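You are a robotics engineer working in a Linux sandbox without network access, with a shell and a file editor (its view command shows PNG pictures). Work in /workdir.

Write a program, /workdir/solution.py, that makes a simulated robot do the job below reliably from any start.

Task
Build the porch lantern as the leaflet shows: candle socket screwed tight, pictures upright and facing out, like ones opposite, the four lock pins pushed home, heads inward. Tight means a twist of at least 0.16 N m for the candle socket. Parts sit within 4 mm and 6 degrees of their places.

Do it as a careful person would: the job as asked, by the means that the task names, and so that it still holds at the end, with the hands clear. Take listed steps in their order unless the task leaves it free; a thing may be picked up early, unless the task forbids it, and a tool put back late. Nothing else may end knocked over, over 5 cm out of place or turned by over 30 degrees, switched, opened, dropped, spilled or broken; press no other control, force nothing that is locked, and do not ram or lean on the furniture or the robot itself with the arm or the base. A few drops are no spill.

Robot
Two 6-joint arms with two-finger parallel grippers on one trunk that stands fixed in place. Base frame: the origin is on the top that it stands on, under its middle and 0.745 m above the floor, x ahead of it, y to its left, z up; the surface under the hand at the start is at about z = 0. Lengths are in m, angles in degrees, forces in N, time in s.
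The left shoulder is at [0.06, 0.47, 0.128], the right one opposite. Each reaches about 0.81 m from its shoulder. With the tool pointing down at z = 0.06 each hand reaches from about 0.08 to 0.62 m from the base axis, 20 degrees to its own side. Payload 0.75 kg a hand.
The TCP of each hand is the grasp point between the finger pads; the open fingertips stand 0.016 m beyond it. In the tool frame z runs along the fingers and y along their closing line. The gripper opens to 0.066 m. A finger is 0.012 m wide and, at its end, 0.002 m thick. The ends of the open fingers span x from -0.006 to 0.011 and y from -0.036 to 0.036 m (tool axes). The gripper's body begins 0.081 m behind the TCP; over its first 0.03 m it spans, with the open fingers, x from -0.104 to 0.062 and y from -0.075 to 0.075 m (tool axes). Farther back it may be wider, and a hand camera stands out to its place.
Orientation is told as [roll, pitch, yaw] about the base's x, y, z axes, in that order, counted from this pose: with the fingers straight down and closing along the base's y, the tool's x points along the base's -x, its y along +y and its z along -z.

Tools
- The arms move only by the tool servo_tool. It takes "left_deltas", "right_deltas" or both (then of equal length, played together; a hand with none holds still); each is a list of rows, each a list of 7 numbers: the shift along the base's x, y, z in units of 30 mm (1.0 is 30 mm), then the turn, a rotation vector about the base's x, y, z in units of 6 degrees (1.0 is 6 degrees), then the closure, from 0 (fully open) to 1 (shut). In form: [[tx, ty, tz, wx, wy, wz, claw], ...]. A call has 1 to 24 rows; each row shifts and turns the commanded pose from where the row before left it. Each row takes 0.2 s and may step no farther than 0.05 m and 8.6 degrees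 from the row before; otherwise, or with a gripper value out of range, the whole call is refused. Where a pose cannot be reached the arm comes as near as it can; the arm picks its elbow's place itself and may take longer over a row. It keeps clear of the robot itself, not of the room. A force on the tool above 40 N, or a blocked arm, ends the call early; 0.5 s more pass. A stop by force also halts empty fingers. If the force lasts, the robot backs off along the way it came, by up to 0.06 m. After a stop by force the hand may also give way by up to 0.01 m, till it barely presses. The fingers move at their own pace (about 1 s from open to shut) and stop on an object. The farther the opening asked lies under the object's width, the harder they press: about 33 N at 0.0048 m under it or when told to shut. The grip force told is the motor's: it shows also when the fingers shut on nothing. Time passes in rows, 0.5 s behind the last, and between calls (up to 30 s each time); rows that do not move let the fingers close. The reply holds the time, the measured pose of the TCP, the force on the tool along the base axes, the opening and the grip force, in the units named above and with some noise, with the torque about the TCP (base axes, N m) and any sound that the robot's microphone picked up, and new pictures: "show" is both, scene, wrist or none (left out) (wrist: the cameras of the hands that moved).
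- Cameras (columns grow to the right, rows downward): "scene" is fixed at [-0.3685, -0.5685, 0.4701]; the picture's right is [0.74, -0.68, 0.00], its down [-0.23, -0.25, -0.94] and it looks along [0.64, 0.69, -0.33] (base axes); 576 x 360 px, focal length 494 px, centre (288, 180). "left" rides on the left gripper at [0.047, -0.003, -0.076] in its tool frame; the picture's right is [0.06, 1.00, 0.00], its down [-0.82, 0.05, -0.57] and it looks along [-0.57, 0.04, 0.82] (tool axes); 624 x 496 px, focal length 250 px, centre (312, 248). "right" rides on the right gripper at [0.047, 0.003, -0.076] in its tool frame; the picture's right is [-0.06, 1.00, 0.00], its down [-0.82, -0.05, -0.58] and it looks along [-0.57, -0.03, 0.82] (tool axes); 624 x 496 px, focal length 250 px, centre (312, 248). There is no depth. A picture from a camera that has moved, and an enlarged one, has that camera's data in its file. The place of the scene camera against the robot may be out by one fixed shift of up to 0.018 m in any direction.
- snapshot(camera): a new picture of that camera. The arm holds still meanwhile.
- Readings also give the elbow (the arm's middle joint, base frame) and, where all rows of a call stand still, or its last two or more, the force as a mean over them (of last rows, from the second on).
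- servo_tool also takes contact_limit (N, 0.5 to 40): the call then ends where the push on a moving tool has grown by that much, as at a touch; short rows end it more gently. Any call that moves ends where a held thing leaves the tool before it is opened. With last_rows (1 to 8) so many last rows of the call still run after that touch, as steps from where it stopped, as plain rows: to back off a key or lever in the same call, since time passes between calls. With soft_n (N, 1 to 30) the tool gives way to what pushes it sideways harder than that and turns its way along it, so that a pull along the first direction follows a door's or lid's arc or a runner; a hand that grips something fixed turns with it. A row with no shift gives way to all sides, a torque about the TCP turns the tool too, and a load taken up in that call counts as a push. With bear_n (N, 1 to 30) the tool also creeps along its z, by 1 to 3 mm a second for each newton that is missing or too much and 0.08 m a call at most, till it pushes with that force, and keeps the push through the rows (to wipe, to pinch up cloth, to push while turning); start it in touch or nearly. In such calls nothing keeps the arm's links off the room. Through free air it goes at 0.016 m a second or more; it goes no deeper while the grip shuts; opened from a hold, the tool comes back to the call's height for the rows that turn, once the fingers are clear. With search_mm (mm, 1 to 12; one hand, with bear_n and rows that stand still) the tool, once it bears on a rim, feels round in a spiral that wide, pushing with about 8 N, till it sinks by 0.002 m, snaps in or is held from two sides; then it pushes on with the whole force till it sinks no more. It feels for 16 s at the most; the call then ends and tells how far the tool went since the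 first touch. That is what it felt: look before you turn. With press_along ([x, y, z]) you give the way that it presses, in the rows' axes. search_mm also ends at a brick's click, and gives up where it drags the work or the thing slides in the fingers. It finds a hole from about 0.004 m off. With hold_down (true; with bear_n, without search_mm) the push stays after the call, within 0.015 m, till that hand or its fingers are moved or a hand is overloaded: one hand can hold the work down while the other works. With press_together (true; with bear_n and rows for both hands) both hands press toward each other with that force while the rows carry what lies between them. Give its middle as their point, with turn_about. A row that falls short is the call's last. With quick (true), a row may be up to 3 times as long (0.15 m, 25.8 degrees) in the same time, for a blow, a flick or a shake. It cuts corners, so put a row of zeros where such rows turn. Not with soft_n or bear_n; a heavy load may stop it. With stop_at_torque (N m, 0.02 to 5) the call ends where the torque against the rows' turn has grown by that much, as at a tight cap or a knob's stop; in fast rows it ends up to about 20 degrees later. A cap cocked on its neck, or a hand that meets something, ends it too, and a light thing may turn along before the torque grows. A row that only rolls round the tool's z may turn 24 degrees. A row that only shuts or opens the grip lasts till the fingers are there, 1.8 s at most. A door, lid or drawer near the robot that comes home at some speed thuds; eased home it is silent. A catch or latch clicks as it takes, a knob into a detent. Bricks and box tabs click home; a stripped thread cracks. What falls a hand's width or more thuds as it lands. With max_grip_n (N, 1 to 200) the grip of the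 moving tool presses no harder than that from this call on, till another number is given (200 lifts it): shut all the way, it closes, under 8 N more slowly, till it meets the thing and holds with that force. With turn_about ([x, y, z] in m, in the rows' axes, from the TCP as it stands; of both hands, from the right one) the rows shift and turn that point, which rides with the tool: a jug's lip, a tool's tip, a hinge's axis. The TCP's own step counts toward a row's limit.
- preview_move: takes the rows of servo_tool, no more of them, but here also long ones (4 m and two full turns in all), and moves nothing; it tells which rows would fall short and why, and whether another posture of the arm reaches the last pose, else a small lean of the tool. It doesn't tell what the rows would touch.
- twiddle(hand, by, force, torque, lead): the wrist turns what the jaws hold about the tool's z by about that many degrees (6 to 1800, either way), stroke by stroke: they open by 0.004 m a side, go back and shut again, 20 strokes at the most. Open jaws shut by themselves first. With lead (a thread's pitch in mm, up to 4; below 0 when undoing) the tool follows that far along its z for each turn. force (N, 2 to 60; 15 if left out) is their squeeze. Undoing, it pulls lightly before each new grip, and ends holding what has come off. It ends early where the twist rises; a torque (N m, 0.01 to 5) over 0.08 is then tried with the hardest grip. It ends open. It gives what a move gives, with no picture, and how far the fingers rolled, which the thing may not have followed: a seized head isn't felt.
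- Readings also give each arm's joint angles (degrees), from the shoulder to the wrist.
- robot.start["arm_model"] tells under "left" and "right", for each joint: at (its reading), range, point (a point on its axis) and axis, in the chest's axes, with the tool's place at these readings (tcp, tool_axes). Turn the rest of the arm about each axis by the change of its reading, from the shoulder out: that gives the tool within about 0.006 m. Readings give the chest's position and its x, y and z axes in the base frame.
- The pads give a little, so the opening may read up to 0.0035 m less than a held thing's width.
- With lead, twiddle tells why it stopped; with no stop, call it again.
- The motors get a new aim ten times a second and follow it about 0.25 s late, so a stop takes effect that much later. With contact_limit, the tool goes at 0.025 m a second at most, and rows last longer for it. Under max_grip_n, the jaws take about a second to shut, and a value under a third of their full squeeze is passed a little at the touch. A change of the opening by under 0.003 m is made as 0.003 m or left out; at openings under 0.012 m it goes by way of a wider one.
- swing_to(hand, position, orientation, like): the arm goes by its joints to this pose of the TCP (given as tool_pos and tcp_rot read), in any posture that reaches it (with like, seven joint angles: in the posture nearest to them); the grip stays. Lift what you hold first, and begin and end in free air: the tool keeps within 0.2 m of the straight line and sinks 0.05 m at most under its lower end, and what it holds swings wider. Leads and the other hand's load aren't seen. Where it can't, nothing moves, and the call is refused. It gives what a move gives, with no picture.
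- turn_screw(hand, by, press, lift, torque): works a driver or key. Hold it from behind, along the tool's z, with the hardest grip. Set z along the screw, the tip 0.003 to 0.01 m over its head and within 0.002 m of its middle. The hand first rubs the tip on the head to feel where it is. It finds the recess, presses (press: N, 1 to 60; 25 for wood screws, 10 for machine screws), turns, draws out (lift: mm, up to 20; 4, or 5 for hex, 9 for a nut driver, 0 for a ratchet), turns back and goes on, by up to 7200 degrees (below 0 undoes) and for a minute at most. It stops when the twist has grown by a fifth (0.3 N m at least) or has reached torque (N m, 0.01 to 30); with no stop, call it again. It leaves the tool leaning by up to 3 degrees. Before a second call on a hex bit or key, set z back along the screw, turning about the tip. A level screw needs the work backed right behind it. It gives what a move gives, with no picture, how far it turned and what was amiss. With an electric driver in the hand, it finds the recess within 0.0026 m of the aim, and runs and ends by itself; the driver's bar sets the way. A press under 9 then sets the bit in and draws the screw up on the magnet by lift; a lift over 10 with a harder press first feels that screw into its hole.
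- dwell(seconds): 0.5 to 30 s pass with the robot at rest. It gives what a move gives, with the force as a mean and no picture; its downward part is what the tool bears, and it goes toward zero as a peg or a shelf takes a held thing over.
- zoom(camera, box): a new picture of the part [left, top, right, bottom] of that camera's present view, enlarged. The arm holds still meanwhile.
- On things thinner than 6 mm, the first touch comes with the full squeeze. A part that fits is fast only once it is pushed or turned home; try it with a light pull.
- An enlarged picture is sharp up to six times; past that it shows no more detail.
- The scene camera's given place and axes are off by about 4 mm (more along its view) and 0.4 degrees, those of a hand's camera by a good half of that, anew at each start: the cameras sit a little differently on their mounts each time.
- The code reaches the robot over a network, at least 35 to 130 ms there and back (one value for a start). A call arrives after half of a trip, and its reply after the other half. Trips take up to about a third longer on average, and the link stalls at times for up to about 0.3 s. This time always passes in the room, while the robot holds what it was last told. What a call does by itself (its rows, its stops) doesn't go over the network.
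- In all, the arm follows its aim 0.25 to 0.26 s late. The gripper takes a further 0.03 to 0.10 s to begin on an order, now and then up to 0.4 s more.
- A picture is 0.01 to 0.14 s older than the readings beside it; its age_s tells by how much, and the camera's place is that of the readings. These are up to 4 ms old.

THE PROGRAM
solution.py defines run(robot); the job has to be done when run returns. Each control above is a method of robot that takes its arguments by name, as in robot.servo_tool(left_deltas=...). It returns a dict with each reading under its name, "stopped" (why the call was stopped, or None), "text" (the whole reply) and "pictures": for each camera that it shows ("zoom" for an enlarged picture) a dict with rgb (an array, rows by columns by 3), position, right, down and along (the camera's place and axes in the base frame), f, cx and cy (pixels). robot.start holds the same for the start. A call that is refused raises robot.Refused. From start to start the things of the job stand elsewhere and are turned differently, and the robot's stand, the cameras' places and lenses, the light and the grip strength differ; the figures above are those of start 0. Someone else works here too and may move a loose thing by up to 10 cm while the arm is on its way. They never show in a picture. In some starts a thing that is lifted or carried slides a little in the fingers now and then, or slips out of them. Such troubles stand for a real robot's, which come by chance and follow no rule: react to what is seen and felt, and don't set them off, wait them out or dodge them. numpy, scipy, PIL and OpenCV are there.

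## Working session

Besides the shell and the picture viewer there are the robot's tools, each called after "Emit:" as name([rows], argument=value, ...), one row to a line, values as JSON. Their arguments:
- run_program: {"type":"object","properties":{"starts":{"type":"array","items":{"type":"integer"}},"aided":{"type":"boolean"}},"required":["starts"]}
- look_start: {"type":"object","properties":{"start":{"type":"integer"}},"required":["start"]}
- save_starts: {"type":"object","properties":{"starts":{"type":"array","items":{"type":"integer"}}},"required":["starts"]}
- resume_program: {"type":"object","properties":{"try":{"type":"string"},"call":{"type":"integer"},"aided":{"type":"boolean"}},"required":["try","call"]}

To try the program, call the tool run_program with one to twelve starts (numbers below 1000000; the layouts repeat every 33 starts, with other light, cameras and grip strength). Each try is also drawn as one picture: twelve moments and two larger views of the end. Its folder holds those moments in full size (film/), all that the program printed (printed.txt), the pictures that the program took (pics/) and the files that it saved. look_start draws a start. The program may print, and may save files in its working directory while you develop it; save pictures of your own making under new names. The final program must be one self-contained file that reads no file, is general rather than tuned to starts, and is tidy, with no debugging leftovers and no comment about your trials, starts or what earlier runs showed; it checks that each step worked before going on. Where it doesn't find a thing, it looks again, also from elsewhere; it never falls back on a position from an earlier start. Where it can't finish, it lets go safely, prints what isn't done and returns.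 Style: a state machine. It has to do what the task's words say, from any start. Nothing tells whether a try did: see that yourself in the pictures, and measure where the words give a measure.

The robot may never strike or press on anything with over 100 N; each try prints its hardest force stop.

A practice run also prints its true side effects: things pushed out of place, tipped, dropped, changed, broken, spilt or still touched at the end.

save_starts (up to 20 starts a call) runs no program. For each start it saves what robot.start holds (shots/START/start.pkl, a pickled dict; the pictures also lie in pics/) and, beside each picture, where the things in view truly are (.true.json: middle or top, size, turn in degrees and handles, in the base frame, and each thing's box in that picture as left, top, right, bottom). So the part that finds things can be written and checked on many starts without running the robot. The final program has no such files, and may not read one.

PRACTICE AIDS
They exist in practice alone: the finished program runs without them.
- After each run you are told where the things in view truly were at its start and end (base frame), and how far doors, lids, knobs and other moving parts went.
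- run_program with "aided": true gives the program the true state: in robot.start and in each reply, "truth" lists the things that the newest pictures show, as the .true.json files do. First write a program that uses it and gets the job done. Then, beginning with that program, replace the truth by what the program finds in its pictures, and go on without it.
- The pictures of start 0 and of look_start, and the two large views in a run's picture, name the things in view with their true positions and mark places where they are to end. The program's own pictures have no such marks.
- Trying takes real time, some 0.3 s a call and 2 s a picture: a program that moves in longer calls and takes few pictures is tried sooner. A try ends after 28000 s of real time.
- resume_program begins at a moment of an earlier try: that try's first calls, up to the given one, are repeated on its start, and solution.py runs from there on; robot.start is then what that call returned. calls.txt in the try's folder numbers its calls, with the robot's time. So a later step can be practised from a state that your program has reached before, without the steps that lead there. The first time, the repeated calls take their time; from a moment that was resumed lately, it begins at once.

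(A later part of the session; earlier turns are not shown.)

```bash
cd /workdir; cat src/h_eyes.py src/g_plan.py
```

```text
# ---------------------------------------------------------------- looking

SIGHT = np.array([-0.12, 0.0, 0.993])
ASTRAY = spread([20, 20, 0.2], [0.1, 0.1, 5])
SHOVED = spread([5, 5, 0.1], [0.1, 0.1, 3])
IN_RACK = spread([0.7, 0.3, 0.2], [2.5, 0.15, 0.3])
IN_HOLDER = spread(0.5, [0.8, 0.8, 2.5])
CLEAR_MATCH = 0.62
SUPPORTS = (BASE, POST_HOLDER, PANEL_HOLDER, FRAME)
MOTIF = lattice(np.arange(-21, 22, 3), [1.8], np.arange(50, 98, 3)) * MM
OVER_MOTIF = MOTIF - (0, 5 * MM, 0)


class Eyes:
    """Aims the cameras, takes pictures and works them into the estimate."""

    def __init__(self, world, link):
        self.world, self.link = world, link
        start = link.robot.start['pictures']
        self.scene = Camera(world, 'scene', None, camera_pose(start['scene']), spread(12, 0.45),
                            start['scene'])
        self.cells = lattice(*(np.arange(low + 0.02, high, 0.035) for low, high in WORK_AREA.T), [0.02])
        self.times_seen = np.zeros(len(self.cells))
        self.picture = None

    def shoot(self, camera, points=None, margin=0.012):
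        """A picture, enlarged to the given points; None if they are out of view."""
        if points is None:
            data = self.link.call('snapshot', camera=camera.name)['pictures'][camera.name]
        else:
            seen = apply(inverse(camera.pose()), points)
            pixels = camera.lens.project(seen)
            if not camera.lens.contains(pixels, -20).any():
                return None
            scale = camera.lens.focal / max(np.median(seen[:, 2]), 0.03)
            low, high = (np.clip(ends, 0, camera.lens.size) for ends in
                         (pixels.min(0) - margin * scale, pixels.max(0) + margin * scale))
            share = np.clip(max(*(high - low) / camera.lens.size, scale / 5000), 1 / 6, 1)
            size = camera.lens.size * share
            corner = np.clip((low + high - size) / 2, 0, camera.lens.size - size)
            box = [float(value) for value in (*corner, *corner + size)]
            data = self.link.call('zoom', camera=camera.name, box=box)['pictures']['zoom']
        for arm in self.world.arms:
            if arm.camera is camera:
                arm.stand_at(camera_pose(data) @ inverse(arm.mount))
        return Picture(data, camera)

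    def measure(self, picture, watched=()):
        """Fits the known bodies in a picture, the large and steady ones first."""
        bodies = [body for body in self.world.bodies if body.known and body.shape is not LEAFLET]
        bodies.sort(key=lambda body: (body.shape is not BASE, body not in watched, -body.shape.radius))
        return self.world.measure(picture, bodies, watched)

    def look(self, camera, watched, points=None, margin=0.012):
        """Measures what shows in a picture of some bodies; gives those that are where they seem."""
        points = np.vstack([body.corners() for body in watched]) if points is None else points
        self.picture = self.shoot(camera, points, margin)
        fits = self.measure(self.picture, watched) if self.picture else {}
        return [body for body, fit in fits.items() if fit.good]

    def orient(self, body):
        """Lets the last picture vote among the look-alike poses of a body; True if another one now leads."""
        for index, twin in enumerate(body.twins):
            body.restate(twin)
            fit = self.world.fit(self.picture, body, 1.0)
            body.restate(inverse(twin))
            body.votes[index] += (fit.matches - 0.5).sum() if fit else 0
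        best = body.twins[body.votes.argmax()]
        if np.allclose(best, np.eye(4)):
            return False
        body.restate(best)
        body.loosen(body.slack)
        body.twins = [inverse(best) @ twin for twin in body.twins]
        return True

    def identify(self, panel):
        """Tells from the last picture which tree a panel shows, and on which side."""
        camera, colours = self.picture.camera, Colours(self.world, self.picture)
        for where in (panel.pose(), panel.pose() @ pose(rotation=rot_z(np.pi))):
            visible = self.in_view(camera, camera.pose(), apply(where, OVER_MOTIF), lens=self.picture)
            points = apply(where, MOTIF)[visible]
            counts = {kind: colours.sample(colours.mask(kind), points)[0].sum() for kind in ('maple', 'pine')}
            kind = max(counts, key=counts.get)
            if counts[kind] > max(12, 0.12 * len(points), 4 * min(counts.values())):
                panel.put(panel.parent, where, IN_RACK / 4, IN_RACK)
                panel.kind, panel.shape = kind, PANEL
                return

    def in_view(self, camera, where, points, skip=(), lens=None):
        seen, lens = apply(inverse(where), points), lens or camera.lens
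        visible = lens.contains(lens.project(seen), 8)
        visible[visible] = ~self.world.screen(camera, where, skip)(seen[visible])
        return visible

    def viewpoints(self, arm, target, distances, count=60, spin=0.5):
        """Joint angles at which the arm's camera has a target in its clear upper half."""
        offset = target - arm.shoulder.local[:3, 3]
        found = []
        for _ in range(count * 25):
            rotation = tool_rotation(np.arctan2(offset[1], offset[0]) + RANDOM.uniform(-1.7, 1.7),
                                     RANDOM.uniform(-0.2, 1.4), RANDOM.uniform(-spin, spin))
            place = target - rotation @ (SIGHT * RANDOM.uniform(*distances) + arm.mount[:3, 3])
            joints = arm.joints_for(pose(place, rotation))
            clear_of_robot = place[0] > 0.1 and norm(place - arm.nominal[:3, 3]) > 0.2
            if arm.room(joints) > 4 * DEG and np.abs(joints[3]) < 2 and clear_of_robot:
                found.append(joints)
            if len(found) == count:
                break
        return found

    def take_best(self, arm, views, worth, extra=()):
        """Moves the arm to the worthiest of the views that it can get to."""
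        self.clear_view(arm)
        room = Room(arm, extra=extra)
        views = [joints for joints in views if room.clearance(joints) > TRAVEL_MARGIN + 4 * MM]
        values = [worth(joints, arm.pose_at(joints) @ arm.camera.local)
                  - 0.15 * norm((joints - arm.joints) * JOINT_LEVERS) for joints in views]
        for index in np.argsort(values)[::-1][:4]:
            try:
                room.route(views[index])
            except StepFailed:
                continue
            travel(arm, views[index])
            self.clear_view(arm)
            return

    @staticmethod
    def clear_view(arm):
        """Opens empty fingers, which else hide much of their camera's picture."""
        if not arm.held and arm.closure > 0.1 and Room(arm).clearance(arm.joints, WIDEST) > 6 * MM:
            arm.set_opening(WIDEST)

    def aim(self, arm, points, skip=(), distances=(0.16, 0.42), unlike=(), extra=(), steep=0.6, front=(0, 0, 0)):
        """Moves an arm to where its camera sees the points well, from a new side or from their front if need be."""
        target = points.mean(0)

        def worth(_, where):
            line = where[:3, 3] - target
            direction = line / norm(line)
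            likeness = max([abs(direction @ other) for other in unlike], default=0)
            return 2 * self.in_view(arm.camera, where, points, skip).mean() - 1.2 * norm(line) \
                - likeness ** 2 - 0.6 * abs(direction[2] - steep) + 3 * min(direction @ front, 0.45)
        self.take_best(arm, self.viewpoints(arm, target, distances), worth, extra)

    def line_of_sight(self, camera, points):
        line = camera.pose()[:3, 3] - points.mean(0)
        return line / norm(line)

    def scan(self, arm, wanted, focus=None):
        """Looks at the part of the table seen least, and finds what it can of the wanted bodies."""
        need = 0.35 ** self.times_seen * (1 if focus is None else
                                          np.exp(-norm(self.cells - focus, axis=1) / 0.12))
        near = need * (norm(self.cells - arm.shoulder.local[:3, 3], axis=1) < 0.68)
        targets = self.cells[RANDOM.choice(len(near), 12, p=near ** 2 / (near ** 2).sum())]

        def covered(where):
            offsets = where[:3, 3] - self.cells
            return self.in_view(arm.camera, where, self.cells) \
                & (norm(offsets, axis=1) < 0.62) & (norm(offsets[:, :2], axis=1) < 1.2 * offsets[:, 2])
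        views = [view for target in targets for view in self.viewpoints(arm, target, (0.34, 0.5), 5, 1.5)]
        self.take_best(arm, views, lambda _, where: 4 * need[covered(where)].sum() / need.sum())
        self.spot(arm.camera, wanted)
        self.times_seen += covered(arm.camera.pose())

    def spot(self, camera, wanted):
        """Finds wanted bodies in a camera's present view; a lost one may lie on its side, or on something."""
        picture = self.shoot(camera)
        self.measure(picture)
        for body in wanted:
            if body.shape is LEAFLET:
                self.spot_leaflet(picture, body)
        supports = [body for body in self.world.bodies if body.known and body.shape in SUPPORTS]
        for support, pattern in itertools.product([None, *supports], PATTERNS):
            missing = [body for body in wanted if body.name == pattern.name and not body.known
                       and (body.last_place is not None or not support and pattern.prior is not TUMBLED)]
            guesses = Colours(self.world, picture, support).candidates(pattern, len(missing) + 1) if missing else []
            for guess in guesses:
                close = picture
                if missing and (pattern.shape.radius < 0.06 or pattern.prior is TUMBLED):
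                    close = self.shoot(camera, apply(guess @ pattern.rests[0], pattern.shape.corners), 0.025)
                    guess = close and next(iter(Colours(self.world, close, support).candidates(pattern, 1)), None)
                if missing and guess is not None and self.confirm(close, missing[0], pattern, guess):
                    missing.pop(0)

    def spot_leaflet(self, picture, leaflet):
        where = Colours(self.world, picture).leaflet_pose()
        if where is not None:
            leaflet.put(None, where, spread([6, 6, 0.4], [0.2, 0.2, 2]))
            fit = self.world.fit(picture, leaflet)
            if fit and fit.support > 0.7:
                self.world.absorb(picture.camera, leaflet, fit)

    def confirm(self, picture, body, pattern, guess):
        """Takes a guess as the body's pose, in the way of resting that its edges bear out best, if they do."""
        def lay(rest):
            body.put(None, guess, pattern.prior, SHOVED)
            body.restate(rest)
        scale = picture.focal / norm((picture.camera.pose() - guess @ pose(pattern.marks[0]))[:3, 3])
        shape, body.shape, fits = body.shape, pattern.shape, []
        for rest in pattern.rests:
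            lay(rest)
            fits.append(self.world.fit(picture, body, 2 + 1.2 * pattern.step * scale))
        supports = [fit.support if fit and fit.good else 0 for fit in fits]
        best = int(np.argmax(supports))
        lay(pattern.rests[best])
        body.shape, body.known = shape, supports[best] > (0.75 if pattern.prior is LEANING else 0.58)
        if body.known:
            body.doubt_among([inverse(pattern.rests[best]) @ rest for rest in pattern.rests])
            self.world.absorb(picture.camera, body, fits[best])
        return body.known

    def relocate(self, arm, body):
        """Finds a large thing that may have been shifted with all that stands in it."""
        members, lines = [body, *body.load()], []
        surroundings = body.middle() + box(130, 130, 0, 60) * MM
        for least in (CLEAR_MATCH, 0.54, 0.46):
            self.aim(arm, surroundings, members, (0.4, 0.55), lines, steep=0.8)
            lines.append(self.line_of_sight(arm.camera, surroundings))
            picture = self.shoot(arm.camera, np.vstack([surroundings, *(one.corners() for one in members)]), 0.05)
            if picture and self.search(picture, body, least):
                loose = [one for one in body.load() if not one.seat]
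                for one in loose:
                    one.loosen(one.slack)
                self.world.measure(picture, loose, loose)
                return True
        return False

    def search(self, picture, body, least):
        """Tries a grid of places and turns round a body's pose, and takes the one that its edges bear out."""
        start, covariance, best = body.pose(), body.world.covariance.copy(), (0.0, None)
        shifts = [shift for shift in lattice(*[np.arange(-0.1, 0.11, 0.05)] * 2, [0]) if norm(shift) < 0.115]
        for yaw in (0, 12, -12, 24, -24, 38, -38):
            for shift in shifts if best[0] < CLEAR_MATCH else ():
                body.put(None, pose(shift) @ start @ pose(rotation=rot_z(yaw * DEG)), ASTRAY, SHOVED)
                fit = self.world.fit(picture, body, load=body.load())
                if fit and fit.good and fit.count > 80 and fit.support > best[0]:
                    best = (fit.support, fit, body.pose())
        if best[0] < least:
            body.local, body.world.covariance = start, covariance
            return False
        body.put(None, best[2], ASTRAY, SHOVED)
        self.world.absorb(picture.camera, body, best[1])
        return True

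    def calibrate(self, arm, base, count):
        """Pictures of the base from postures that differ as much as they can."""
        top = apply(base.pose(), rectangle(80, 80, BASE_TOP) * MM)
        postures, album = [arm.joints], []
        for _ in range(count + 3):
            def worth(joints, where):
                novelty = min(norm((joints - other) * (2, 2, 2, 1, 1, 0.6)) for other in postures)
                return novelty + 2 * self.in_view(arm.camera, where, top, [base]).mean()
            self.take_best(arm, self.viewpoints(arm, top.mean(0), (0.3, 0.55), spin=1.6), worth)
            picture = self.shoot(arm.camera, apply(base.pose(), BASE.corners), 0.05)
            postures.append(arm.joints)
            fit = self.world.fit(picture, base)
            if fit and fit.good and fit.count > 60:
                self.world.absorb(arm.camera, base, fit)
                album.append((arm, arm.joints, fit))
            if len(album) == count:
                return album
        raise StepFailed(f'the {arm.name} camera does not show the base')

    def recalibrate(self, base, album):
        """Works through the calibration fits anew, now about the nearly right values."""
        present = [arm.joints for arm in self.world.arms]
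        for arm in self.world.arms:
            arm.doubt_calibration()
        base.forget(RESTING)
        for arm, joints, fit in album:
            arm.set_joints(joints)
            self.world.absorb(arm.camera, base, fit)
        for arm, joints in zip(self.world.arms, present):
            arm.set_joints(joints)


# ---------------------------------------------------------------- keeping clear

TRAVEL_MARGIN = 14 * MM
FAR = 35 * MM
OUTSIDE_HEIGHT = 0.27
TALLEST = 0.215
RETREATS = ((0, 0.03), (0, 0.07), (0, 0.12), (0, 0.18), (0.03, 0), (0.06, 0.02), (0.12, 0.04))
FOLDING = np.array([0, -0.25, 0.2, 0, -0.05, 0])


class Room:
    """What one arm has to keep clear of, as points on the surfaces."""

    def __init__(self, arm, skip=(), extra=(), slack=0.0):
        world = arm.world
        self.arm, self.floor, self.area = arm, world.floor - slack, world.area
        self.overreach = min(arm.room(arm.joints), 0) - 1.5 * DEG
        solids = world.solids([arm, arm.held, *skip]) + [(*solid, None) for solid in extra]
        solids += [(other.shoulder.local, PEDESTAL, None) for other in world.arms]
        clouds = [np.c_[apply(where, shape.skin),
                        np.full(len(shape.skin), 12 * MM if isinstance(owner, Arm) else 0)]
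                  for where, shape, owner in solids]
        self.cloud = np.vstack(clouds)
        self.pedestal = np.arange(len(self.cloud)) >= sum(len(cloud) for cloud in clouds[:-2])

    @staticmethod
    def distance(where, shape, cloud):
        local = (cloud[:, :3] - where[:3, 3]) @ where[:3, :3]
        near = (np.abs(local - shape.centre) < shape.half + FAR).all(1)
        return (shape.distance(local[near]) - cloud[near, 3]).min() if near.any() else FAR

    def gap(self, where, shape, cloud):
        """The gap to the things, to the floor and to what may stand outside the free area."""
        corners = apply(where, shape.corners)
        inside = np.minimum(corners[:, :2] - self.area[0], self.area[1] - corners[:, :2]).min(1)
        return min(self.distance(where, shape, cloud), corners[:, 2].min() - self.floor,
                   np.maximum(inside + TRAVEL_MARGIN, corners[:, 2] - OUTSIDE_HEIGHT).min())

    def clearance(self, joints, opening=None, load=None):
        """The least gap round the arm and a load (shape, pose in the tool); negative if none."""
        arm = self.arm
        if arm.room(joints) < self.overreach:
            return -1.0
        solids = arm.solids(joints, opening)
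        tool = solids[2][0]
        near = self.cloud[((self.cloud[:, :3] - tool[:3, 3]) ** 2).sum(1) < 0.28 ** 2]
        gaps = [self.gap(*solids[0], near), self.gap(*solids[1], near),
                self.gap(*solids[2], near) - 5 * MM,
                self.distance(*solids[3], self.cloud[~self.pedestal]) - 10 * MM,
                apply(solids[3][0], FOREARM_LINK.corners)[:, 2].min() - self.floor - 10 * MM,
                self.distance(*solids[4], self.cloud[~self.pedestal & (self.cloud[:, 2] > 0.15)]) - 10 * MM]
        if load:
            gaps.append(self.gap(tool @ load[1], load[0], near))
        return min(gaps)

    def free_roll(self, sense, opening):
        """How far the last joint can turn one way; out of a narrow place it may turn as long as the gap grows."""
        joints, step = self.arm.joints.copy(), np.r_[np.zeros(5), sense * 6 * DEG]
        while abs(joints[5] + step[5]) < 160 * DEG or joints[5] * sense < 0:
            if self.clearance(joints + step, opening) < min(6 * MM, self.clearance(joints, opening)):
                break
            joints += step
        return joints[5] - self.arm.joints[5]

    def route(self, goal):
        """Joint angles from the present ones to a goal, round everything in the way.

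        A load is kept about as upright as it is at the ends, unless no such way is found.
        """
        arm, start = self.arm, self.arm.joints
        load = arm.held and (arm.held.shape, arm.held.local)
        ends = [(arm.pose_at(joints), self.clearance(joints, load=load)) for joints in (start, goal)]

        def passable(joints):
            tool = arm.pose_at(joints)
            if load and tilt_of(tool @ load[1]) > sway + max(tilt_of(end @ load[1]) for end, _ in ends):
                return False
            aways = [(max(norm(tool[:3, 3] - end[:3, 3]) - 0.03, 0), gap) for end, gap in ends]
            need = min(margin, *(gap - 1.5 * MM + min(0.2 + 30 * away ** 2, 0.8) * away for away, gap in aways))
            return self.clearance(joints, load=load) >= need

        nodes = [start, goal] + [arm.joints_for(raised(end @ pose(-UP * back), height))
                                 for end, _ in ends for back, height in RETREATS]
        blocked, cleared, tested = set(), set(), 2
        for attempt, margin in enumerate(np.linspace(TRAVEL_MARGIN, 0.6 * TRAVEL_MARGIN, 13)):
            sway = 0.4 if attempt < 3 else np.pi
            if load and attempt == 3:
                blocked.clear()
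            nodes[tested:] = [joints for joints in nodes[tested:] if arm.room(joints) > 0 and passable(joints)]
            tested, scaled = len(nodes), np.array(nodes) * JOINT_LEVERS
            lengths = norm(scaled[:, None] - scaled, axis=2) + 0.01
            for _ in range(200):
                for leg in blocked:
                    lengths[leg] = np.inf
                chain, length = cheapest_chain(lengths)
                if length == np.inf:
                    break
                for a, b in [leg for leg in zip(chain, chain[1:]) if leg not in cleared]:
                    steps = joint_line(nodes[a], nodes[b])
                    if not all(passable(steps[k]) for k in RANDOM.permutation(len(steps) - 1)):
                        blocked.add((a, b))
                        break
                    cleared.add((a, b))
                else:
                    return [nodes[index] for index in chain[1:]]
            for joints, (end, _) in zip((start, goal), ends):
                for _ in range(8):
                    place = blend(ends[0][0], ends[1][0], RANDOM.random())[:3, 3] + RANDOM.normal(0, 0.08, 3)
                    place[2] = RANDOM.uniform(0.15, 0.42)
                    nodes.append(arm.joints_for(pose(place, rot_z(RANDOM.normal(0, 1)) @ end[:3, :3])))
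                    nodes.append(joints + RANDOM.normal(FOLDING, 0.1) * RANDOM.uniform(0.3, 2))
        raise StepFailed(f'no free way for the {arm.name} arm')


JOINT_LEVERS = np.array([0.55, 0.5, 0.45, 0.25, 0.3, 0.12])


def joint_line(start, end):
    count = int(norm((end - start) * JOINT_LEVERS) / 0.016) + 1
    return [start + (end - start) * (k + 1) / count for k in range(count)]


def cheapest_chain(costs):
    """The cheapest way from the first node of a cost matrix to the second, and its cost."""
    total, before = dijkstra(np.where(np.isfinite(costs), costs + 1e-6, 0), indices=0, return_predecessors=True)
    chain = [1]
    while np.isfinite(total[1]) and chain[0] != 0:
        chain.insert(0, int(before[chain[0]]))
    return chain, total[1]


def travel(arm, joints):
    """Takes an arm through free air to joint angles."""
    arm.anchor()
    chain = [arm.joints] + Room(arm).route(joints)
    path = [step for a, b in zip(chain, chain[1:]) for step in joint_line(a, b)[::-2][::-1]]
    stopped = arm.follow(path + path[-1:], pace=0.025 if arm.held else 0.04)
    if stopped:
        raise StepFailed(f'the {arm.name} arm was stopped on its way: {stopped}')
    if norm(arm.pose()[:3, 3] - arm.pose_at(joints)[:3, 3]) > 6 * MM:
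        arm.follow([joints])
```

```bash
cd /workdir; cat src/e_arm.py
```

```text
# ---------------------------------------------------------------- the arms

WIDEST = 0.066
PLAY = np.array([0.16, 0.40, 0.37, 0.15, 0.17, 0.10]) * DEG
BACKLASH = 9 * MM
MOST_STEERING = 14 * MM
FELT_FORCE = 3.0
JOINT_OFFSETS = np.diag((np.array([1.5, 1.5, 1.5, 4, 3, 4]) * DEG) ** 2)
SHOULDER_MOUNT = spread(6, 0.3)
CAMERA_MOUNT = spread(2.5, 0.25)
STRAY = spread(0.4, 0.14)


def camera_pose(data):
    left, _, right = np.linalg.svd(np.array([data['right'], data['down'], data['along']]).T)
    return pose(data['position'], left @ right)


class Arm:
    """One arm: its calibration, its readings and its moves. Joint angles are as they are read."""

    def __init__(self, world, link, name):
        self.world, self.link, self.name = world, link, name
        self.side = 1 if name == 'left' else -1
        self.nominal = pose((0.06, self.side * 0.47, 0.128))
        self.shoulder = Node(world, None, self.nominal, SHOULDER_MOUNT)
        self.linkage = Linkage(world, self.shoulder, JOINT_OFFSETS)
        self.tool = Node(world, self.linkage, np.eye(4), STRAY)
        start = link.robot.start
        self.mount = inverse(self.read_pose(start)) @ camera_pose(start['pictures'][name])
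        self.camera = Camera(world, name, self.tool, self.mount, CAMERA_MOUNT, start['pictures'][name])
        self.command = inverse(self.nominal) @ self.read_pose(start)
        self.closure, self.sag = 0.0, np.zeros(6)
        self.held, self.grip, self.way, self.pushes = None, None, np.zeros(3), []
        self.read(start)
        world.arms.append(self)

    @property
    def joints(self):
        return self.linkage.readings

    def doubt_calibration(self):
        self.shoulder.forget(SHOULDER_MOUNT)
        self.linkage.forget(JOINT_OFFSETS)
        self.tool.forget(STRAY)
        self.camera.forget(CAMERA_MOUNT)
        self.shoulder.local, self.camera.local = self.nominal, self.mount

    def read_pose(self, reply):
        rotation = Rotation.from_euler('xyz', reply[self.name + '_tcp_rot'], degrees=True)
        return pose(reply[self.name + '_tool_pos'], rotation.as_matrix() @ TOOL_DOWN)

    def read(self, reply):
        self.opening = reply[self.name + '_grip_width']
        self.force = np.array(reply[self.name + '_wrist_force'])
        self.torque = np.array(reply[self.name + '_ft_torque'])
        self.stand_at(self.read_pose(reply))

    def stand_at(self, read_pose):
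        self.set_joints(solve_joints(inverse(self.nominal) @ read_pose))

    def set_joints(self, joints):
        self.tool.fade(np.exp(-norm(joints - self.joints) / 0.8), STRAY)
        self.linkage.readings = joints

    def pose(self):
        return self.tool.pose()

    def pose_at(self, joints):
        return self.shoulder.local @ forward(joints + self.linkage.offsets) @ self.tool.local

    def joints_for(self, tool):
        wanted = inverse(self.shoulder.local) @ tool @ inverse(self.tool.local)
        return solve_joints(wanted) - self.linkage.offsets

    def room(self, joints):
        """How far the joints are from their nearest limit; negative beyond it."""
        bend = np.maximum(joints[..., 2] + min(self.linkage.offsets[2], 0) - CRANK, 0)
        wrist = np.sqrt(UPPER ** 2 + FOREARM ** 2 + 2 * UPPER * FOREARM * np.cos(bend))
        return np.minimum(np.minimum(joints - JOINT_LOW, JOINT_HIGH - joints).min(-1), (STRETCH - wrist) / 0.1)

    def solids(self, joints=None, opening=None):
        joints = self.joints if joints is None else joints
        upper, fore, tool = (self.shoulder.local @ link
                             for link in links(joints + self.linkage.offsets))
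        tool = tool @ self.tool.local
        fingers = finger_poses(self.opening if opening is None else opening)
        return [(tool @ finger, FINGER) for finger in fingers] + \
            [(tool, PALM), (fore, FOREARM_LINK), (upper, UPPER_LINK)]

    def row(self, aim):
        """The servo row that takes the commanded pose to an aim; shifts count in 0.1 mm."""
        joints = solve_joints(aim)
        if ((joints < JOINT_STOPS[0]) | (joints > JOINT_STOPS[1])).any():
            aim = forward(np.clip(joints, *JOINT_STOPS))
        shift = (aim[:3, 3] - self.command[:3, 3]).round(4)
        rotation = turn_vector(aim[:3, :3] @ self.command[:3, :3].T)
        self.command = pose(self.command[:3, 3] + shift, aim[:3, :3])
        return [float(value) for value in (*shift / 0.03, *rotation / (6 * DEG), self.closure)]

    def rows(self, aims, pace):
        """Rows through joint aims, none longer than the pace allows."""
        rows, last = [], solve_joints(self.command)
        for aim in np.clip(aims, *JOINT_STOPS):
            step = difference(forward(last), forward(aim))
            count = int(max(norm(step[:3]) / pace, norm(step[3:]) / (pace * 3),
                            np.abs(aim - last).max() / (pace * 3.5))) + 1
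            rows += [self.row(forward(last + (aim - last) * (k + 1) / count)) for k in range(count)]
            last = aim
        return rows

    def send(self, rows, **options):
        """Plays servo rows; gives the reason if they were stopped."""
        for first in range(0, len(rows), 24):
            reply = self.link.call('servo_tool', **{self.name + '_deltas': rows[first:first + 24]},
                                   **options)
            if reply['stopped']:
                self.command = forward(self.joints - self.sag)
                return reply['stopped']
            if 'out of reach' in reply['text']:
                self.anchor()
                return 'out of reach'
        return None

    def follow(self, path, pace=0.03, free=True, **options):
        """Moves through joint angles, leading each joint by its sag and its friction.

        In free air the miss at the end corrects the estimate of the sag.
        """
        aims, last, lead, self.way = [], self.joints, np.zeros(6), np.zeros(3)
        for joints in path:
            moving = np.abs(joints - last) > 0.02 * DEG
            lead = np.where(moving, PLAY * np.sign(joints - last), lead)
            last = np.where(moving, joints, last)
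            aims.append(joints + lead - self.sag)
        stopped = self.send(self.rows(aims + aims[-1:], pace), **options)
        if free and not stopped:
            miss = np.clip(self.joints - path[-1], -0.6 * DEG, 0.6 * DEG)
            self.sag = np.clip(self.sag + 0.5 * miss * (lead != 0), -1.2 * DEG, 1.2 * DEG)
        return stopped

    def anchor(self):
        """Sets the commanded pose anew, to the one that keeps the tool where it is."""
        joints = np.clip(self.joints - self.sag, *JOINT_STOPS)
        read = self.nominal @ forward(joints)
        angles = Rotation.from_matrix(read[:3, :3] @ TOOL_DOWN).as_euler('xyz', degrees=True)
        with contextlib.suppress(Refusal):
            self.link.call('swing_to', hand=self.name, position=read[:3, 3].tolist(), orientation=angles.tolist())
            self.command = forward(joints)

    def advance(self, goal, points, way, step, guided=0.0, patience=10 * MM, most=np.inf):
        """Moves along a way in short steps and steers points that ride on the tool towards their goals.

        Over the last stretch, which is `guided` by the work, small misses are let be. Gives what is left of
        the way, once the tool is there, or has met a force in the last `patience` of its command, or pushes
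        by `most` harder than it did when it set out along this way.
        """
        riding, sent, lefts, steered = apply(inverse(goal), points), [0.0], [], np.zeros(3)
        takeup, self.pushes = (0.0, self.pushes) if way @ self.way > 0.8 else (BACKLASH, [])
        self.way = way

        def stalled():
            forces = self.pushes[-len(sent):]
            pushing = forces[-1] - np.interp(sent[-1] - patience, sent, forces) > FELT_FORCE
            stretch = patience if pushing else 2 * patience
            progress = np.interp(sent[-1] - stretch, sent, lefts) - lefts[-1]
            return sent[-1] - takeup > stretch and progress < 0.15 * stretch

        while True:
            places = apply(self.pose(), riding)
            miss = (points - places).mean(0)
            left = miss @ way
            lefts.append(left)
            self.pushes.append(-self.force @ way)
            jammed = len(self.pushes) > 9 \
                and min(self.pushes[-2:]) > max(np.median(self.pushes[3:8]), FELT_FORCE) + most
            if left < min(step / 3, 1.2 * MM) or jammed or stalled():
                return left
            rotation = shortened(turn_vector(goal @ inverse(self.pose())), (0.25 if left > guided else 1.5) * DEG)
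            rotation = limited(0.6 * rotation, 4 * DEG)
            aside = shortened(miss - left * way, 0 if left > guided else 1.5 * MM)
            steering = limited(steered + limited(0.7 * aside, 5 * MM), MOST_STEERING) - steered
            shift, steered = steering + way * min(step, max(left, 1.5 * MM)), 0.95 * (steered + steering)
            sent.append(sent[-1] + shift @ way)
            shift += np.cross(rotation, self.pose()[:3, 3] - places.mean(0))
            aim = pose(self.command[:3, 3] + shift, turn(rotation) @ self.command[:3, :3])
            if self.send([self.row(aim), self.row(aim)]):
                return left

    def shift(self, offset, step=5 * MM):
        """Moves the tool, and what it holds, straight by an offset, with little drift to the sides."""
        goal = pose(offset) @ self.pose()
        point = goal @ self.held.local if self.held else goal
        return self.advance(goal, point[None, :3, 3], offset / norm(offset), step, patience=20 * MM)

    def relax(self):
        """Takes back what the command lies beyond the tool."""
        self.follow([self.joints], free=False)

    def bear_down(self, depth):
        """Lowers the command under the tool, which then presses with about a newton for each millimetre."""
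        self.relax()
        aim = raised(self.command, -depth)
        self.send([self.row(blend(self.command, aim, 0.5)), self.row(aim)])

    def roll(self, angle, step, **options):
        """Turns the last joint alone, keeping the push of the others."""
        count = int(abs(angle) / step) + 1
        rows = [self.row(self.command @ pose(rotation=rot_z(angle / count))) for _ in range(count)]
        return self.send(rows, **options)

    def twist(self):
        """The torque with which the work resists a turn about the tool's z, as a mean of readings."""
        readings = []
        for _ in range(3):
            self.send([self.row(self.command)] * 2)
            readings.append(-self.torque @ self.pose()[:3, 2])
        return np.mean(readings)

    def close_along(self, wide, narrow, offset):
        """Closes the fingers from one opening to another while the tool shifts."""
        self.set_opening(wide)
        start, count, rows = self.command, int((wide - narrow) / (3.2 * MM)) + 1, []
        for share in np.arange(1, count + 1) / count:
            self.closure = float(1 - (wide + (narrow - wide) * share) / WIDEST)
            rows += [self.row(pose(offset * share) @ start) for _ in range(2)]
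        self.send(rows)

    def set_opening(self, opening, **options):
        self.closure = float(np.clip(1 - opening / WIDEST, 0, 1))
        rows = [[0.0] * 6 + [self.closure]] * 3
        self.link.call('servo_tool', **{self.name + '_deltas': rows}, **options)


class Link:
    """The calls to the robot; each reply brings the arms' readings up to date."""

    def __init__(self, robot, world):
        self.robot, self.world = robot, world

    def call(self, name, **arguments):
        try:
            reply = getattr(self.robot, name)(**arguments)
        except self.robot.Refused as refusal:
            raise Refusal(f'{name} was refused: {refusal}') from refusal
        for arm in self.world.arms:
            if arm.name + '_tool_pos' in reply:
                arm.read(reply)
        for arm in self.world.arms:
            if arm.held and arm.opening < arm.grip.width - 3 * MM:
                body, arm.held = arm.held, None
                body.lose()
                raise StepFailed(f'the {body.name} slipped out of the {arm.name} hand')
        return reply
```

```bash
cd /workdir; cat src/i_grips.py
```

```text
# ---------------------------------------------------------------- grips and seats

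PINCH = np.array([2.5, 0, 10]) * MM
LOOSE, SPARE = 8 * MM, 14 * MM
GRIPPED = spread([1.5, 0.9, 1.5], [1, 1.5, 1])
SLIDING = spread([4, 1.2, 4], [2, 5, 2])
LEANS = (0, 8, 16, 24, 32, 40, 48, 56, -8, -16, -24, -32, -40)
SQUARE = (0, 90, 180, 270)
ROUND = tuple(range(0, 360, 30))


class Grip:
    """The tool's pose in a part's frame when the fingers pinch a point of it.

    A grip over a part's corners is wider by up to its `skew`, and only serves to bring the part elsewhere.
    """

    def __init__(self, point, heading, lean, width, cost=0.0, pinch=PINCH, skew=0):
        rotation = tool_rotation(heading * DEG, lean * DEG)
        self.pose = pose(np.array(point) * MM - rotation @ pinch, rotation)
        self.lean, self.width, self.skew = lean, width * MM, skew * MM
        self.loose, self.wide = (min(self.width + self.skew + spare, WIDEST) for spare in (LOOSE, SPARE))
        self.cost = cost + 0.6 * (lean / 60) ** 2 + 0.25 * (lean < 0)

    def suits(self, shape):
        points = apply(inverse(self.pose), shape.skin)
        return PALM.distance(points).min() > 6 * MM and all(
            FINGER.distance(apply(inverse(finger), points)).min() > MM
            for finger in finger_poses(self.loose))


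def low_point(lean, gap):
    """Height of the pinch at which the finger tips keep a gap over the ground."""
    return gap + 6 * (np.cos(lean * DEG) + abs(np.sin(lean * DEG)))


def all_grips():
    grips = {
        BASE: [Grip((0, 0, BASE_TOP + low_point(lean, 1.5)), heading, lean, 8) for heading in ROUND for lean in LEANS],
        SOCKET: [Grip((0, 0, 23), heading, lean, 42, pinch=PINCH * (0, 0, 1))
                 for heading in ROUND for lean in LEANS + (64, 72)],
        CANDLE: [Grip((0, 0, 41), heading, lean, 34) for heading in ROUND for lean in LEANS + (68, 80, 92)],
        POST: [Grip((0, 0, height), heading, lean, 22, cost) for heading in SQUARE for lean in LEANS + (64,)
               for height, cost in ((126, 0), (105, 0.1), (80, 0.2))],
        PANEL: [Grip((x, 0, PANEL_HEIGHT - 7), heading, lean, 5, abs(x) / 90) for heading in (0, 180)
                for lean in LEANS + (64, 72, 80, -48, -56) for x in (0, -17, 17, -34, 34)],
        FRAME: [Grip((0, 0, low_point(lean, 2.5)), heading, lean, 24) for heading in (0, 180) for lean in LEANS],
        PIN: [Grip((x, 0, low_point(lean, 3.5)), heading, lean, 12, cost) for heading in (0, 180)
              for lean in LEANS for x, cost in ((-7.5, 0), (-10.5, 0.4))],
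    }
    grips[POST] += [Grip(rot_z(heading * DEG) @ (-2, 0, height), heading, lean, 22, 0.3) for heading in SQUARE
                    for lean in (76, 90, 106) for height in (120, 80)]
    grips[PIN] += [Grip((-6.9, 0, low_point(lean, 7.5)), heading, lean, 14, 0.3)
                   for heading in (90, 270) for lean in LEANS]
    grips[PANEL] += [Grip((side * 47, 0, height), 90 + side * 90, lean, 5, 0.2) for side in (-1, 1)
                     for height in (130, 100, 65) for lean in (30, 45, 60, 75, 90)]
    grips[PIN] += [Grip((-6.9, 0, low_point(lean, 7.5)), heading + askew, lean, 12, 1.2, skew=7)
                   for heading in SQUARE for askew in (-28, 28) for lean in LEANS[::2]]
    return {shape: [grip for grip in found if grip.suits(shape)] for shape, found in grips.items()}


GRIPS = all_grips()


def take_in_hand(body, arm, grip):
    """Notes that the fingers hold a part; their pads centre and square it, but let it slide between them."""
    pads = grip.pose @ pose(PINCH)
    offset = difference(arm.pose() @ pose(PINCH), body.pose() @ pads) * (1, 0, 1, 0, 1, 0)
    axes = adjoint(pads)
    body.put(arm.tool, arm.pose() @ pose(PINCH) @ small_pose(offset) @ inverse(pads),
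             *(axes @ covariance @ axes.T for covariance in (GRIPPED, SLIDING)))
    arm.held, arm.grip, body.twins = body, grip, []


class Seat:
    """A place for a part: its pose on a parent, and the way in.

    The part first touches `depth` before it is home. Each pair holds a point of the part, a mate,
    and the point of the mate that the first one has to meet there.
    """

    def __init__(self, parent, local, depth=0, pairs=(), play=1.0, way=-UP, lead_in=0):
        self.parent, self.local, self.way, self.body = parent, local, np.array(way, float), None
        self.depth, self.play, self.lead_in = depth * MM, play * MM, lead_in * MM
        self.keys = np.array([key for key, _, _ in pairs], float).reshape(-1, 3) * MM
        self.mates = [mate for _, mate, _ in pairs]
        self.marks = np.array([mark for _, _, mark in pairs], float).reshape(-1, 3) * MM

    def home(self):
        return self.local if self.parent is None else self.parent.pose() @ self.local

    def targets(self):
        return np.array([apply(mate.pose(), mark) for mate, mark in zip(self.mates, self.marks)])

    def entry(self, gap):
        """The part's pose a gap before the first touch, in line with its mates as they stand."""
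        where = self.home() @ pose(-self.way * self.depth)
        if self.mates:
            targets = apply(inverse(where), self.targets())
            keys, spans = self.keys - self.keys.mean(0), targets - targets.mean(0)
            twist = rot_z(np.arctan2(np.cross(keys, spans)[:, 2].sum(), (keys * spans).sum() + 1e-9))
            where = where @ pose(targets.mean(0) - twist @ self.keys.mean(0), twist)
        return where @ pose(-self.way * gap)

    def waiting(self):
        """The part's pose while it is lined up, clear of everything."""
        if self.way[2]:
            return self.entry(self.lead_in + HOVER)
        return raised(self.entry(HOVER / 2), HOVER / 2)

    def path(self, gap):
        """Like `entry`, but past the first touch it leads over to the home pose."""
        if gap >= 0 or not self.depth:
            return self.entry(gap)
        return blend(self.entry(0), self.home(), -gap / self.depth)

    def across(self):
        return np.eye(3) - np.outer(self.way, self.way)

    def heading(self):
        return self.home()[:3, :3] @ self.way

    def shortfall(self, body):
        """How far a part still has to go along the way in."""
        return (self.home() - body.pose())[:3, 3] @ self.heading()

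    def depth_doubt(self, body):
        """The standard deviation of the shortfall."""
        return np.sqrt(self.way @ body.world.doubt(self.parent, body)[:3, :3] @ self.way)

    def doubt(self, body):
        """The standard deviation of the sideways miss where it is largest, as a vector along that miss."""
        worst = np.zeros(3)
        for key, mate in zip(self.keys, self.mates):
            rows = self.across() @ adjoint(pose(-key))[:3]
            values, axes = np.linalg.eigh(rows @ body.world.doubt(mate, body) @ rows.T)
            worst = max(worst, axes[:, -1] * np.sqrt(values[-1]), key=norm)
        return body.pose()[:3, :3] @ worst


def turned(angle, position):
    return pose(rotation=rot_z(angle * DEG)) @ pose(np.array(position) * MM)


def socket_seats(base):
    return [Seat(base, turned(yaw, (0, 0, BASE_TOP)), STUD_TOP - BASE_TOP,
                 [((0, 0, 0), base, (0, 0, STUD_TOP))], 0.8) for yaw in ROUND]


def candle_seats(socket):
    return [Seat(socket, turned(yaw, (0, 0, SOCKET_FLOOR)), SOCKET_HEIGHT - SOCKET_FLOOR,
                 [((0, 0, 0), socket, (0, 0, SOCKET_HEIGHT))], 1.2) for yaw in ROUND]


def post_seat(base, corner):
    return Seat(base, turned(90 * corner, (-PITCH, -PITCH, BASE_TOP)), POST_FOOT,
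                [((0, 0, -POST_FOOT), base, (*CORNERS[corner], BASE_TOP))], 1.0)


def panel_seat(base, posts, side):
    pairs = [((-PANEL_HALF_WIDTH, 0, 0), posts[side], (7, 0, POST_BODY)),
             ((PANEL_HALF_WIDTH, 0, 0), posts[(side + 1) % 4], (0, 7, POST_BODY))]
    return Seat(base, turned(90 * side, (0, -PITCH, BASE_TOP)), POST_BODY, pairs, 0.6,
                lead_in=POST_TOP - POST_BODY)


def frame_seat(base, posts, quarter):
    pairs = [((*corner, 0), posts[(index + quarter) % 4], (0, 0, POST_TOP))
             for index, corner in enumerate(CORNERS)]
    return Seat(base, turned(90 * quarter, (0, 0, BASE_TOP + POST_BODY)), POST_TOP - POST_BODY, pairs, 1.0)


def pin_seat(post):
    floor = POST_BODY + FRAME_THICKNESS
    return Seat(post, turned(180, (-6, 0, floor)), 26, [((26, 0, 3), post, (6, 0, floor + 3.6))], 0.7,
                (1, 0, 0))


# ---------------------------------------------------------------- choosing the way to move a part

HOVER = 16 * MM
STANDOFF = 25 * MM
SHORT_STOPS = {PANEL: np.arange(0, 60, 8) * MM, PIN: np.array([0, 12, 17]) * MM}
HAND_GAP = 25 * MM
RELAY_COST = 0.6
FAILURE_COST = 2.0
PINCHED = 25.8 * MM
EASY_REACH = 0.56
LONGEST_DRAG = 0.11
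FEWEST_GRIPS = 8


class Pinch(Grip):
    """A grip on the head of a started pin and on the far side of its tenon."""

    def __init__(self, heading, lean, out):
        super().__init__((out / MM / 2 - 0.9, 0, low_point(lean, 8.5)), heading, lean, (PINCHED + out) / MM)


class Move:
    """One arm's share in bringing a part on: its grip, and the seat where it lets go.

    The hand opens `short` before the part is home, or once the hand of the move `then` has it.
    """

    def __init__(self, body, arm, grip, seat=None, short=0.0, then=None):
        self.body, self.arm, self.grip, self.seat = body, arm, grip, seat
        self.short, self.then = short, then


def strain(arm, tools):
    """Cost of reaching a series of tool poses; infinite where one is out of reach."""
    tools = np.array(tools)
    least = arm.room(arm.joints_for(tools)).min(0)
    cost = 2 * np.maximum(0, 1 - least / (14 * DEG)) ** 2 + norm(tools[0][..., :3, 3] - arm.nominal[:3, 3], axis=-1)
    return np.where(least > 0.5 * DEG, cost, np.inf)[()]


def crowding(room, stations):
    """Cost of the narrowest gap round the hand at a series of tool poses, each with its opening."""
    least = FAR
    for tool, opening in stations:
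        least = min(least, room.clearance(room.arm.joints_for(tool), opening))
        if least < 2.5 * MM:
            return np.inf
    return max(0, 1 - least / (12 * MM))


def drawn_back(tool, distance=STANDOFF):
    return tool @ pose(-UP * distance)


def take_cost(room, grip, where, lift):
    """Cost of gripping a part at a pose and lifting it."""
    tool, opening = where @ grip.pose, grip.wide
    cost = strain(room.arm, [tool, drawn_back(tool), raised(tool, lift)])
    return cost + crowding(room, [(tool, opening), (drawn_back(tool), opening)]) if cost < np.inf else cost


def cheapest(options):
    return min(options, key=lambda option: option[0])


def nearest_arm(arms, point):
    return min(arms, key=lambda arm: norm(arm.nominal[:3, 3] - point))


def hand_gap(first, second):
    """The room between two hands on one part."""
    hands = [[(grip.pose @ finger, FINGER) for finger in finger_poses(grip.wide)] + [(grip.pose, PALM)]
             for grip in (first, second)]
    return min(shape.distance(apply(inverse(where) @ frame, other.skin)).min()
               for (where, shape), (frame, other) in itertools.product(*hands))


class Planner:
    """Finds the chain of grips that brings one of some like parts into one of some seats.

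    A hold is an arm with a grip. Tall parts change holds in the air, the others on the table.
    After failures, some noise on the costs makes the next try a different one.
    """

    def __init__(self, world, bodies, seats, noise=0.0):
        self.world, self.bodies, self.seats, self.shape = world, bodies, seats, bodies[0].shape
        self.holds, self.noise = list(itertools.product(world.arms, GRIPS[self.shape])), noise
        self.awkwardness = np.array([grip.cost for _, grip in self.holds]) + noise * RANDOM.random(len(self.holds))
        self.rooms = {(arm, body): Room(arm, [body, *world.arms], slack=7 * MM)
                      for arm in world.arms for body in bodies}
        self.in_air = self.shape in (POST, PANEL)
        self.shorts = SHORT_STOPS.get(self.shape, np.zeros(1))

    def leave_cost(self, arm, grip, seat, shorts, via):
        """Cost of moving a part from a pose into its seat, and how early the hand best lets go."""
        home, opening, best = seat.home(), grip.loose, (np.inf, 0.0)
        if seat.parent and (grip.skew or self.shape is SOCKET and grip.lean):
            return best
        effort = strain(arm, [via @ grip.pose, home @ grip.pose, drawn_back(home @ grip.pose)])
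        for short in shorts:
            cost, tool = effort + short / (30 * MM), home @ pose(-seat.way * short) @ grip.pose
            if cost < best[0]:
                cost += crowding(self.rooms[arm, self.bodies[0]], [
                    (tool, opening), (tool, grip.width), (drawn_back(tool), opening), (via @ grip.pose, opening)])
                best = min(best, (cost, short))
        return best

    def beginning(self, arm, grip):
        """The cheapest way to get a part into a hold: its cost and the part."""
        for holder in self.world.arms:
            if holder.held:
                return 0.0 if holder is arm and holder.grip is grip else np.inf, holder.held
        return cheapest((take_cost(self.rooms[arm, body], grip, body.pose(), body.sunk + HOVER)
                         + FAILURE_COST * body.failures[arm, grip], body) for body in self.bodies)

    def endings(self, seat):
        """For each hold the cost of going on into a seat, how early the hand lets go, and the seat."""
        shorts, waiting = self.shorts, seat.waiting()
        if self.shape is PIN and not (seat.parent and self.finish(seat, shorts[-1])):
            shorts = shorts[:1]
        return [(*self.leave_cost(arm, grip, seat, shorts, waiting), seat) for arm, grip in self.holds]

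    def finish(self, seat, out):
        """The best move for a part that stands some way out of its seat, or None."""
        out = max(out, 0)
        body, where, options = self.bodies[0], seat.home() @ pose(-seat.way * out), [(np.inf, None)]
        for (arm, grip), awkwardness in zip(self.holds, self.awkwardness):
            cost = take_cost(self.rooms[arm, body], grip, where, 0.0) + awkwardness \
                + FAILURE_COST * body.failures[arm, grip]
            if cost < cheapest(options)[0]:
                more, short = self.leave_cost(arm, grip, seat, self.shorts[self.shorts < max(out - LOOSE, MM)], where)
                options.append((cost + more, Move(body, arm, grip, seat, short)))
        for arm, heading, lean in itertools.product(self.world.arms, (90, 270), LEANS) if self.shape is PIN else ():
            grip = Pinch(heading, lean, out)
            cost = take_cost(self.rooms[arm, body], grip, where, 0.0) + grip.cost + self.noise * RANDOM.random()
            options.append((cost, Move(body, arm, grip, seat)))
        return cheapest(options)[1]

    def relay_places(self):
        """Poses of the part at which it can change holds."""
        if self.in_air:
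            turns = [rot_z(yaw * DEG) @ rot_y(tilt * DEG)
                     for yaw in range(0, 360, 15) for tilt in (0, 25, -25, 50, -50)]
            return np.array([pose(spot - rotation @ self.shape.centre, rotation) for rotation in turns
                             for spot in lattice((0.18, 0.26, 0.34), (-0.12, 0, 0.12), (0.17, 0.24, 0.31))])
        spots = free_spots(self.rooms[self.world.arms[0], self.bodies[0]], self.shape.radius)
        return np.array([pose(spot, rot_z(yaw * DEG)) for spot in spots for yaw in ROUND]).reshape(-1, 4, 4)

    def relay_costs(self, places):
        """The cost of each hold at each place, and the least cost of changing from each hold to each."""
        reach = np.array([strain(arm, [places @ grip.pose, drawn_back(places @ grip.pose, 2 * STANDOFF)])
                          for arm, grip in self.holds], np.float32)
        reach += 0.3 * (1 - places[:, 2, 2])
        changes = np.array([(reach[:, row < np.inf] + row[row < np.inf]).min(1, initial=np.inf) for row in reach])
        if self.in_air:
            sides = np.array([arm.side for arm, _ in self.holds])
            changes[sides[:, None] == sides] = np.inf
            for point, least in (((0, 0, 0.01), 0.055), ((0, 0, -0.12), 0.2)):
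                points = np.array([apply(grip.pose, point) for _, grip in self.holds])
                changes[norm(points[:, None] - points, axis=2) < least] = np.inf
        return reach, changes / 2 + RELAY_COST

    def relay_fits(self, body, where, giving, taking):
        """Whether both holds have room at a place."""
        if not self.in_air:
            return sum(take_cost(self.rooms[arm, body], grip, where, HOVER) for arm, grip in (giving, taking)) < 3.5
        (giver, first), (taker, second) = giving, taking
        joints = giver.joints_for(where @ first.pose)
        if self.rooms[giver, body].clearance(joints, first.width, (self.shape, inverse(first.pose))) < 22 * MM:
            return False
        room = Room(taker, [body, *self.world.arms], giver.solids(joints, first.width))
        return all(room.clearance(taker.joints_for(drawn_back(where @ second.pose, back)),
                                  second.wide) > 18 * MM for back in (0, 2 * STANDOFF))

    def relay_place(self, body, places, reach, first, second):
        """A place with room for the change between two holds, or None."""
        giving, taking = self.holds[first], self.holds[second]
        if self.in_air and hand_gap(giving[1], taking[1]) < HAND_GAP:
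            return None
        costs = reach[first] + reach[second]
        ranked = np.argsort(costs)[:min((costs < np.inf).sum(), 150)]
        tried = np.unique((np.linspace(0, 1, 14) ** 2 * (len(ranked) - 1)).astype(int))
        return next((place for place in places[ranked[tried]] if self.relay_fits(body, place, giving, taking)), None)

    def relayed_chain(self, costs, starts):
        """The cheapest chain whose changes of hold all have a place: its holds, its cost and those places."""
        places, found = self.relay_places(), {}
        reach, changes = self.relay_costs(places)
        costs = costs.copy()
        costs[2:, 2:] = changes + self.awkwardness
        for _ in range(600):
            chain, cost = cheapest_chain(costs)
            holds = [node - 2 for node in chain[1:-1]]
            for pair in zip(holds, holds[1:]):
                if pair not in found:
                    found[pair] = self.relay_place(starts[holds[0]][1], places, reach, *pair)
                if found[pair] is None:
                    costs[pair[0] + 2, pair[1] + 2] = np.inf
                    break
            else:
                return cost, holds, found
        return np.inf, [], found

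    def best(self):
        """The cost of the best chain, and its first move; None if there is none."""
        starts = [self.beginning(*hold) for hold in self.holds]
        ends = [cheapest(options) for options in zip(*map(self.endings, self.seats))]
        costs = np.full((len(self.holds) + 2,) * 2, np.inf)
        costs[0, 2:] = [start[0] for start in starts] + self.awkwardness
        costs[2:, 1] = [end[0] for end in ends]
        chain, cost = cheapest_chain(costs)
        holds, places = [node - 2 for node in chain[1:-1]], {}
        if cost > costs[0].min() + costs[:, 1].min() + RELAY_COST + 0.4:
            cost, holds, places = cheapest([(cost, holds, places), self.relayed_chain(costs, starts)])
        if not holds:
            return cost, None
        body, (_, short, seat) = starts[holds[0]][1], ends[holds[0]]
        if len(holds) == 1:
            return cost, Move(body, *self.holds[holds[0]], seat, short)
        then = Move(body, *self.holds[holds[1]]) if self.in_air else None
        return cost, Move(body, *self.holds[holds[0]], Seat(None, places[holds[0], holds[1]]), then=then)


def free_spots(room, radius):
    """Places on the table with room for a thing of some size."""
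    low = room.cloud[room.cloud[:, 2] < 0.2, :2]
    return [spot for spot in lattice(np.arange(0.12, 0.5, 0.04), np.arange(-0.28, 0.5, 0.04), [0])
            if norm(low - spot[:2], axis=1).min() > radius + 0.03]


def set_down(arm):
    """Lowers what a hand holds to a free place on the table, as nearly upright as may be."""
    body, room = arm.held, Room(arm)
    spots = sorted(free_spots(room, min(body.shape.radius, 0.06)), key=lambda spot: norm(spot - body.middle()))
    for tilt, spot, yaw in itertools.product((0, 45, -45, 90, -90), spots, ROUND):
        rotation = rot_z(yaw * DEG) @ rot_x(tilt * DEG)
        height = HOVER - (body.shape.corners @ rotation[2]).min()
        joints = arm.joints_for(pose(spot + UP * height, rotation) @ inverse(body.local))
        if arm.room(joints) > 5 * DEG and room.clearance(joints, load=(body.shape, body.local)) > TRAVEL_MARGIN:
            travel(arm, joints)
            arm.shift(-UP * (body.corners()[:, 2].min() + MM))
            return
    raise StepFailed(f'there is no place to set the {body.name} down')


def building_place(world, base, movable):
    """The pose, near the base's own, at which the arms reach all its corners; small things may have to make way."""
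    shoulders = np.array([arm.nominal[:2, 3] for arm in world.arms])
    solids = world.solids([base, *world.arms])
    clouds = [apply(where, shape.skin) for where, shape, _ in solids]
    small = np.array([owner in movable for _, _, owner in solids])

    def gaps(shift):
        back = inverse(pose(shift) @ base.pose())
        return np.array([LANTERN.distance(apply(back, cloud)).min() for cloud in clouds])

    def farness(shift):
        corners = apply(pose(shift) @ base.pose(), rectangle(PITCH, PITCH, 0) * MM)[:, None, :2]
        reaches = norm(corners - shoulders, axis=2)
        return max(reaches.min(1).max(), EASY_REACH) + 0.4 * max(reaches[:, 0].max() - EASY_REACH - 0.04, 0) \
            + 0.15 * norm(shift)
    heights = np.array([cloud[:, 2].max() for cloud in clouds])
    needed = np.minimum(gaps(np.zeros(3)) - 2 * MM, np.clip(heights / 3, 18 * MM, 60 * MM))
    best = (farness(np.zeros(3)) - 20 * MM, np.zeros(3))
    for shift in lattice(*[np.arange(-LONGEST_DRAG, LONGEST_DRAG, 0.01)] * 2, [0]):
        if 0.02 < norm(shift) < LONGEST_DRAG and farness(shift) < best[0]:
            barring = (gaps(shift) < needed) | (np.min([gaps(shift * k / 4) for k in (1, 2, 3)], 0) < 12 * MM)
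            if not barring[~small].any():
                best = cheapest([best, (farness(shift) + 12 * MM * barring.sum(), shift)])
    return pose(best[1]) @ base.pose()


def plan_clearing(world, body, future, used_up):
    """A move that takes a small part from where future solids would hit it or shut it in; else None."""
    rooms = [Room(arm, [body, *used_up, *world.arms], future, 7 * MM) for arm in world.arms]

    def gap(where):
        return min(shape.distance(apply(inverse(frame) @ where, body.shape.skin)).min() for frame, shape in future)

    def suits(where, count):
        costs = (take_cost(room, grip, where, HOVER) for room in rooms for grip in GRIPS[body.shape])
        return gap(where) > 10 * MM and len(list(itertools.islice(filter(np.isfinite, costs), count))) == count
    if gap(body.pose()) > 0.15 or suits(body.pose(), FEWEST_GRIPS):
        return None
    spots = free_spots(Room(world.arms[0], [body, *world.arms]), body.shape.radius + 0.02)
    spots.sort(key=lambda spot: abs(norm(spot - nearest_arm(world.arms, body.middle()).nominal[:3, 3]) - 0.42)
               - min(gap(pose(spot)), 0.14))
    places = (pose(spot, rot_z(yaw * DEG)) for spot in spots for yaw in (0, 60, 120, 180, 240, 300))
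    roomy = (place for place in places if suits(place, 2 * FEWEST_GRIPS))
    seats = [Seat(None, place) for place in itertools.islice(roomy, 6)]
    return Planner(world, [body], seats).best()[1] if seats else None


def plan_move(world, bodies, seats, noise):
    """The next move for some like parts; far seats come first, since filled near ones bar the way."""
    groups = [seats]
    if bodies[0].shape in (POST, PIN):
        arm = nearest_arm(world.arms, np.mean([seat.home()[:3, 3] for seat in seats], 0) + bodies[0].middle())
        groups = [[seat] for seat in sorted(seats, key=lambda seat: -norm((seat.home() - arm.nominal)[:3, 3]))]
    moves = (Planner(world, bodies, group, noise).best()[1] for group in groups)
    return next(filter(None, moves), None)
```

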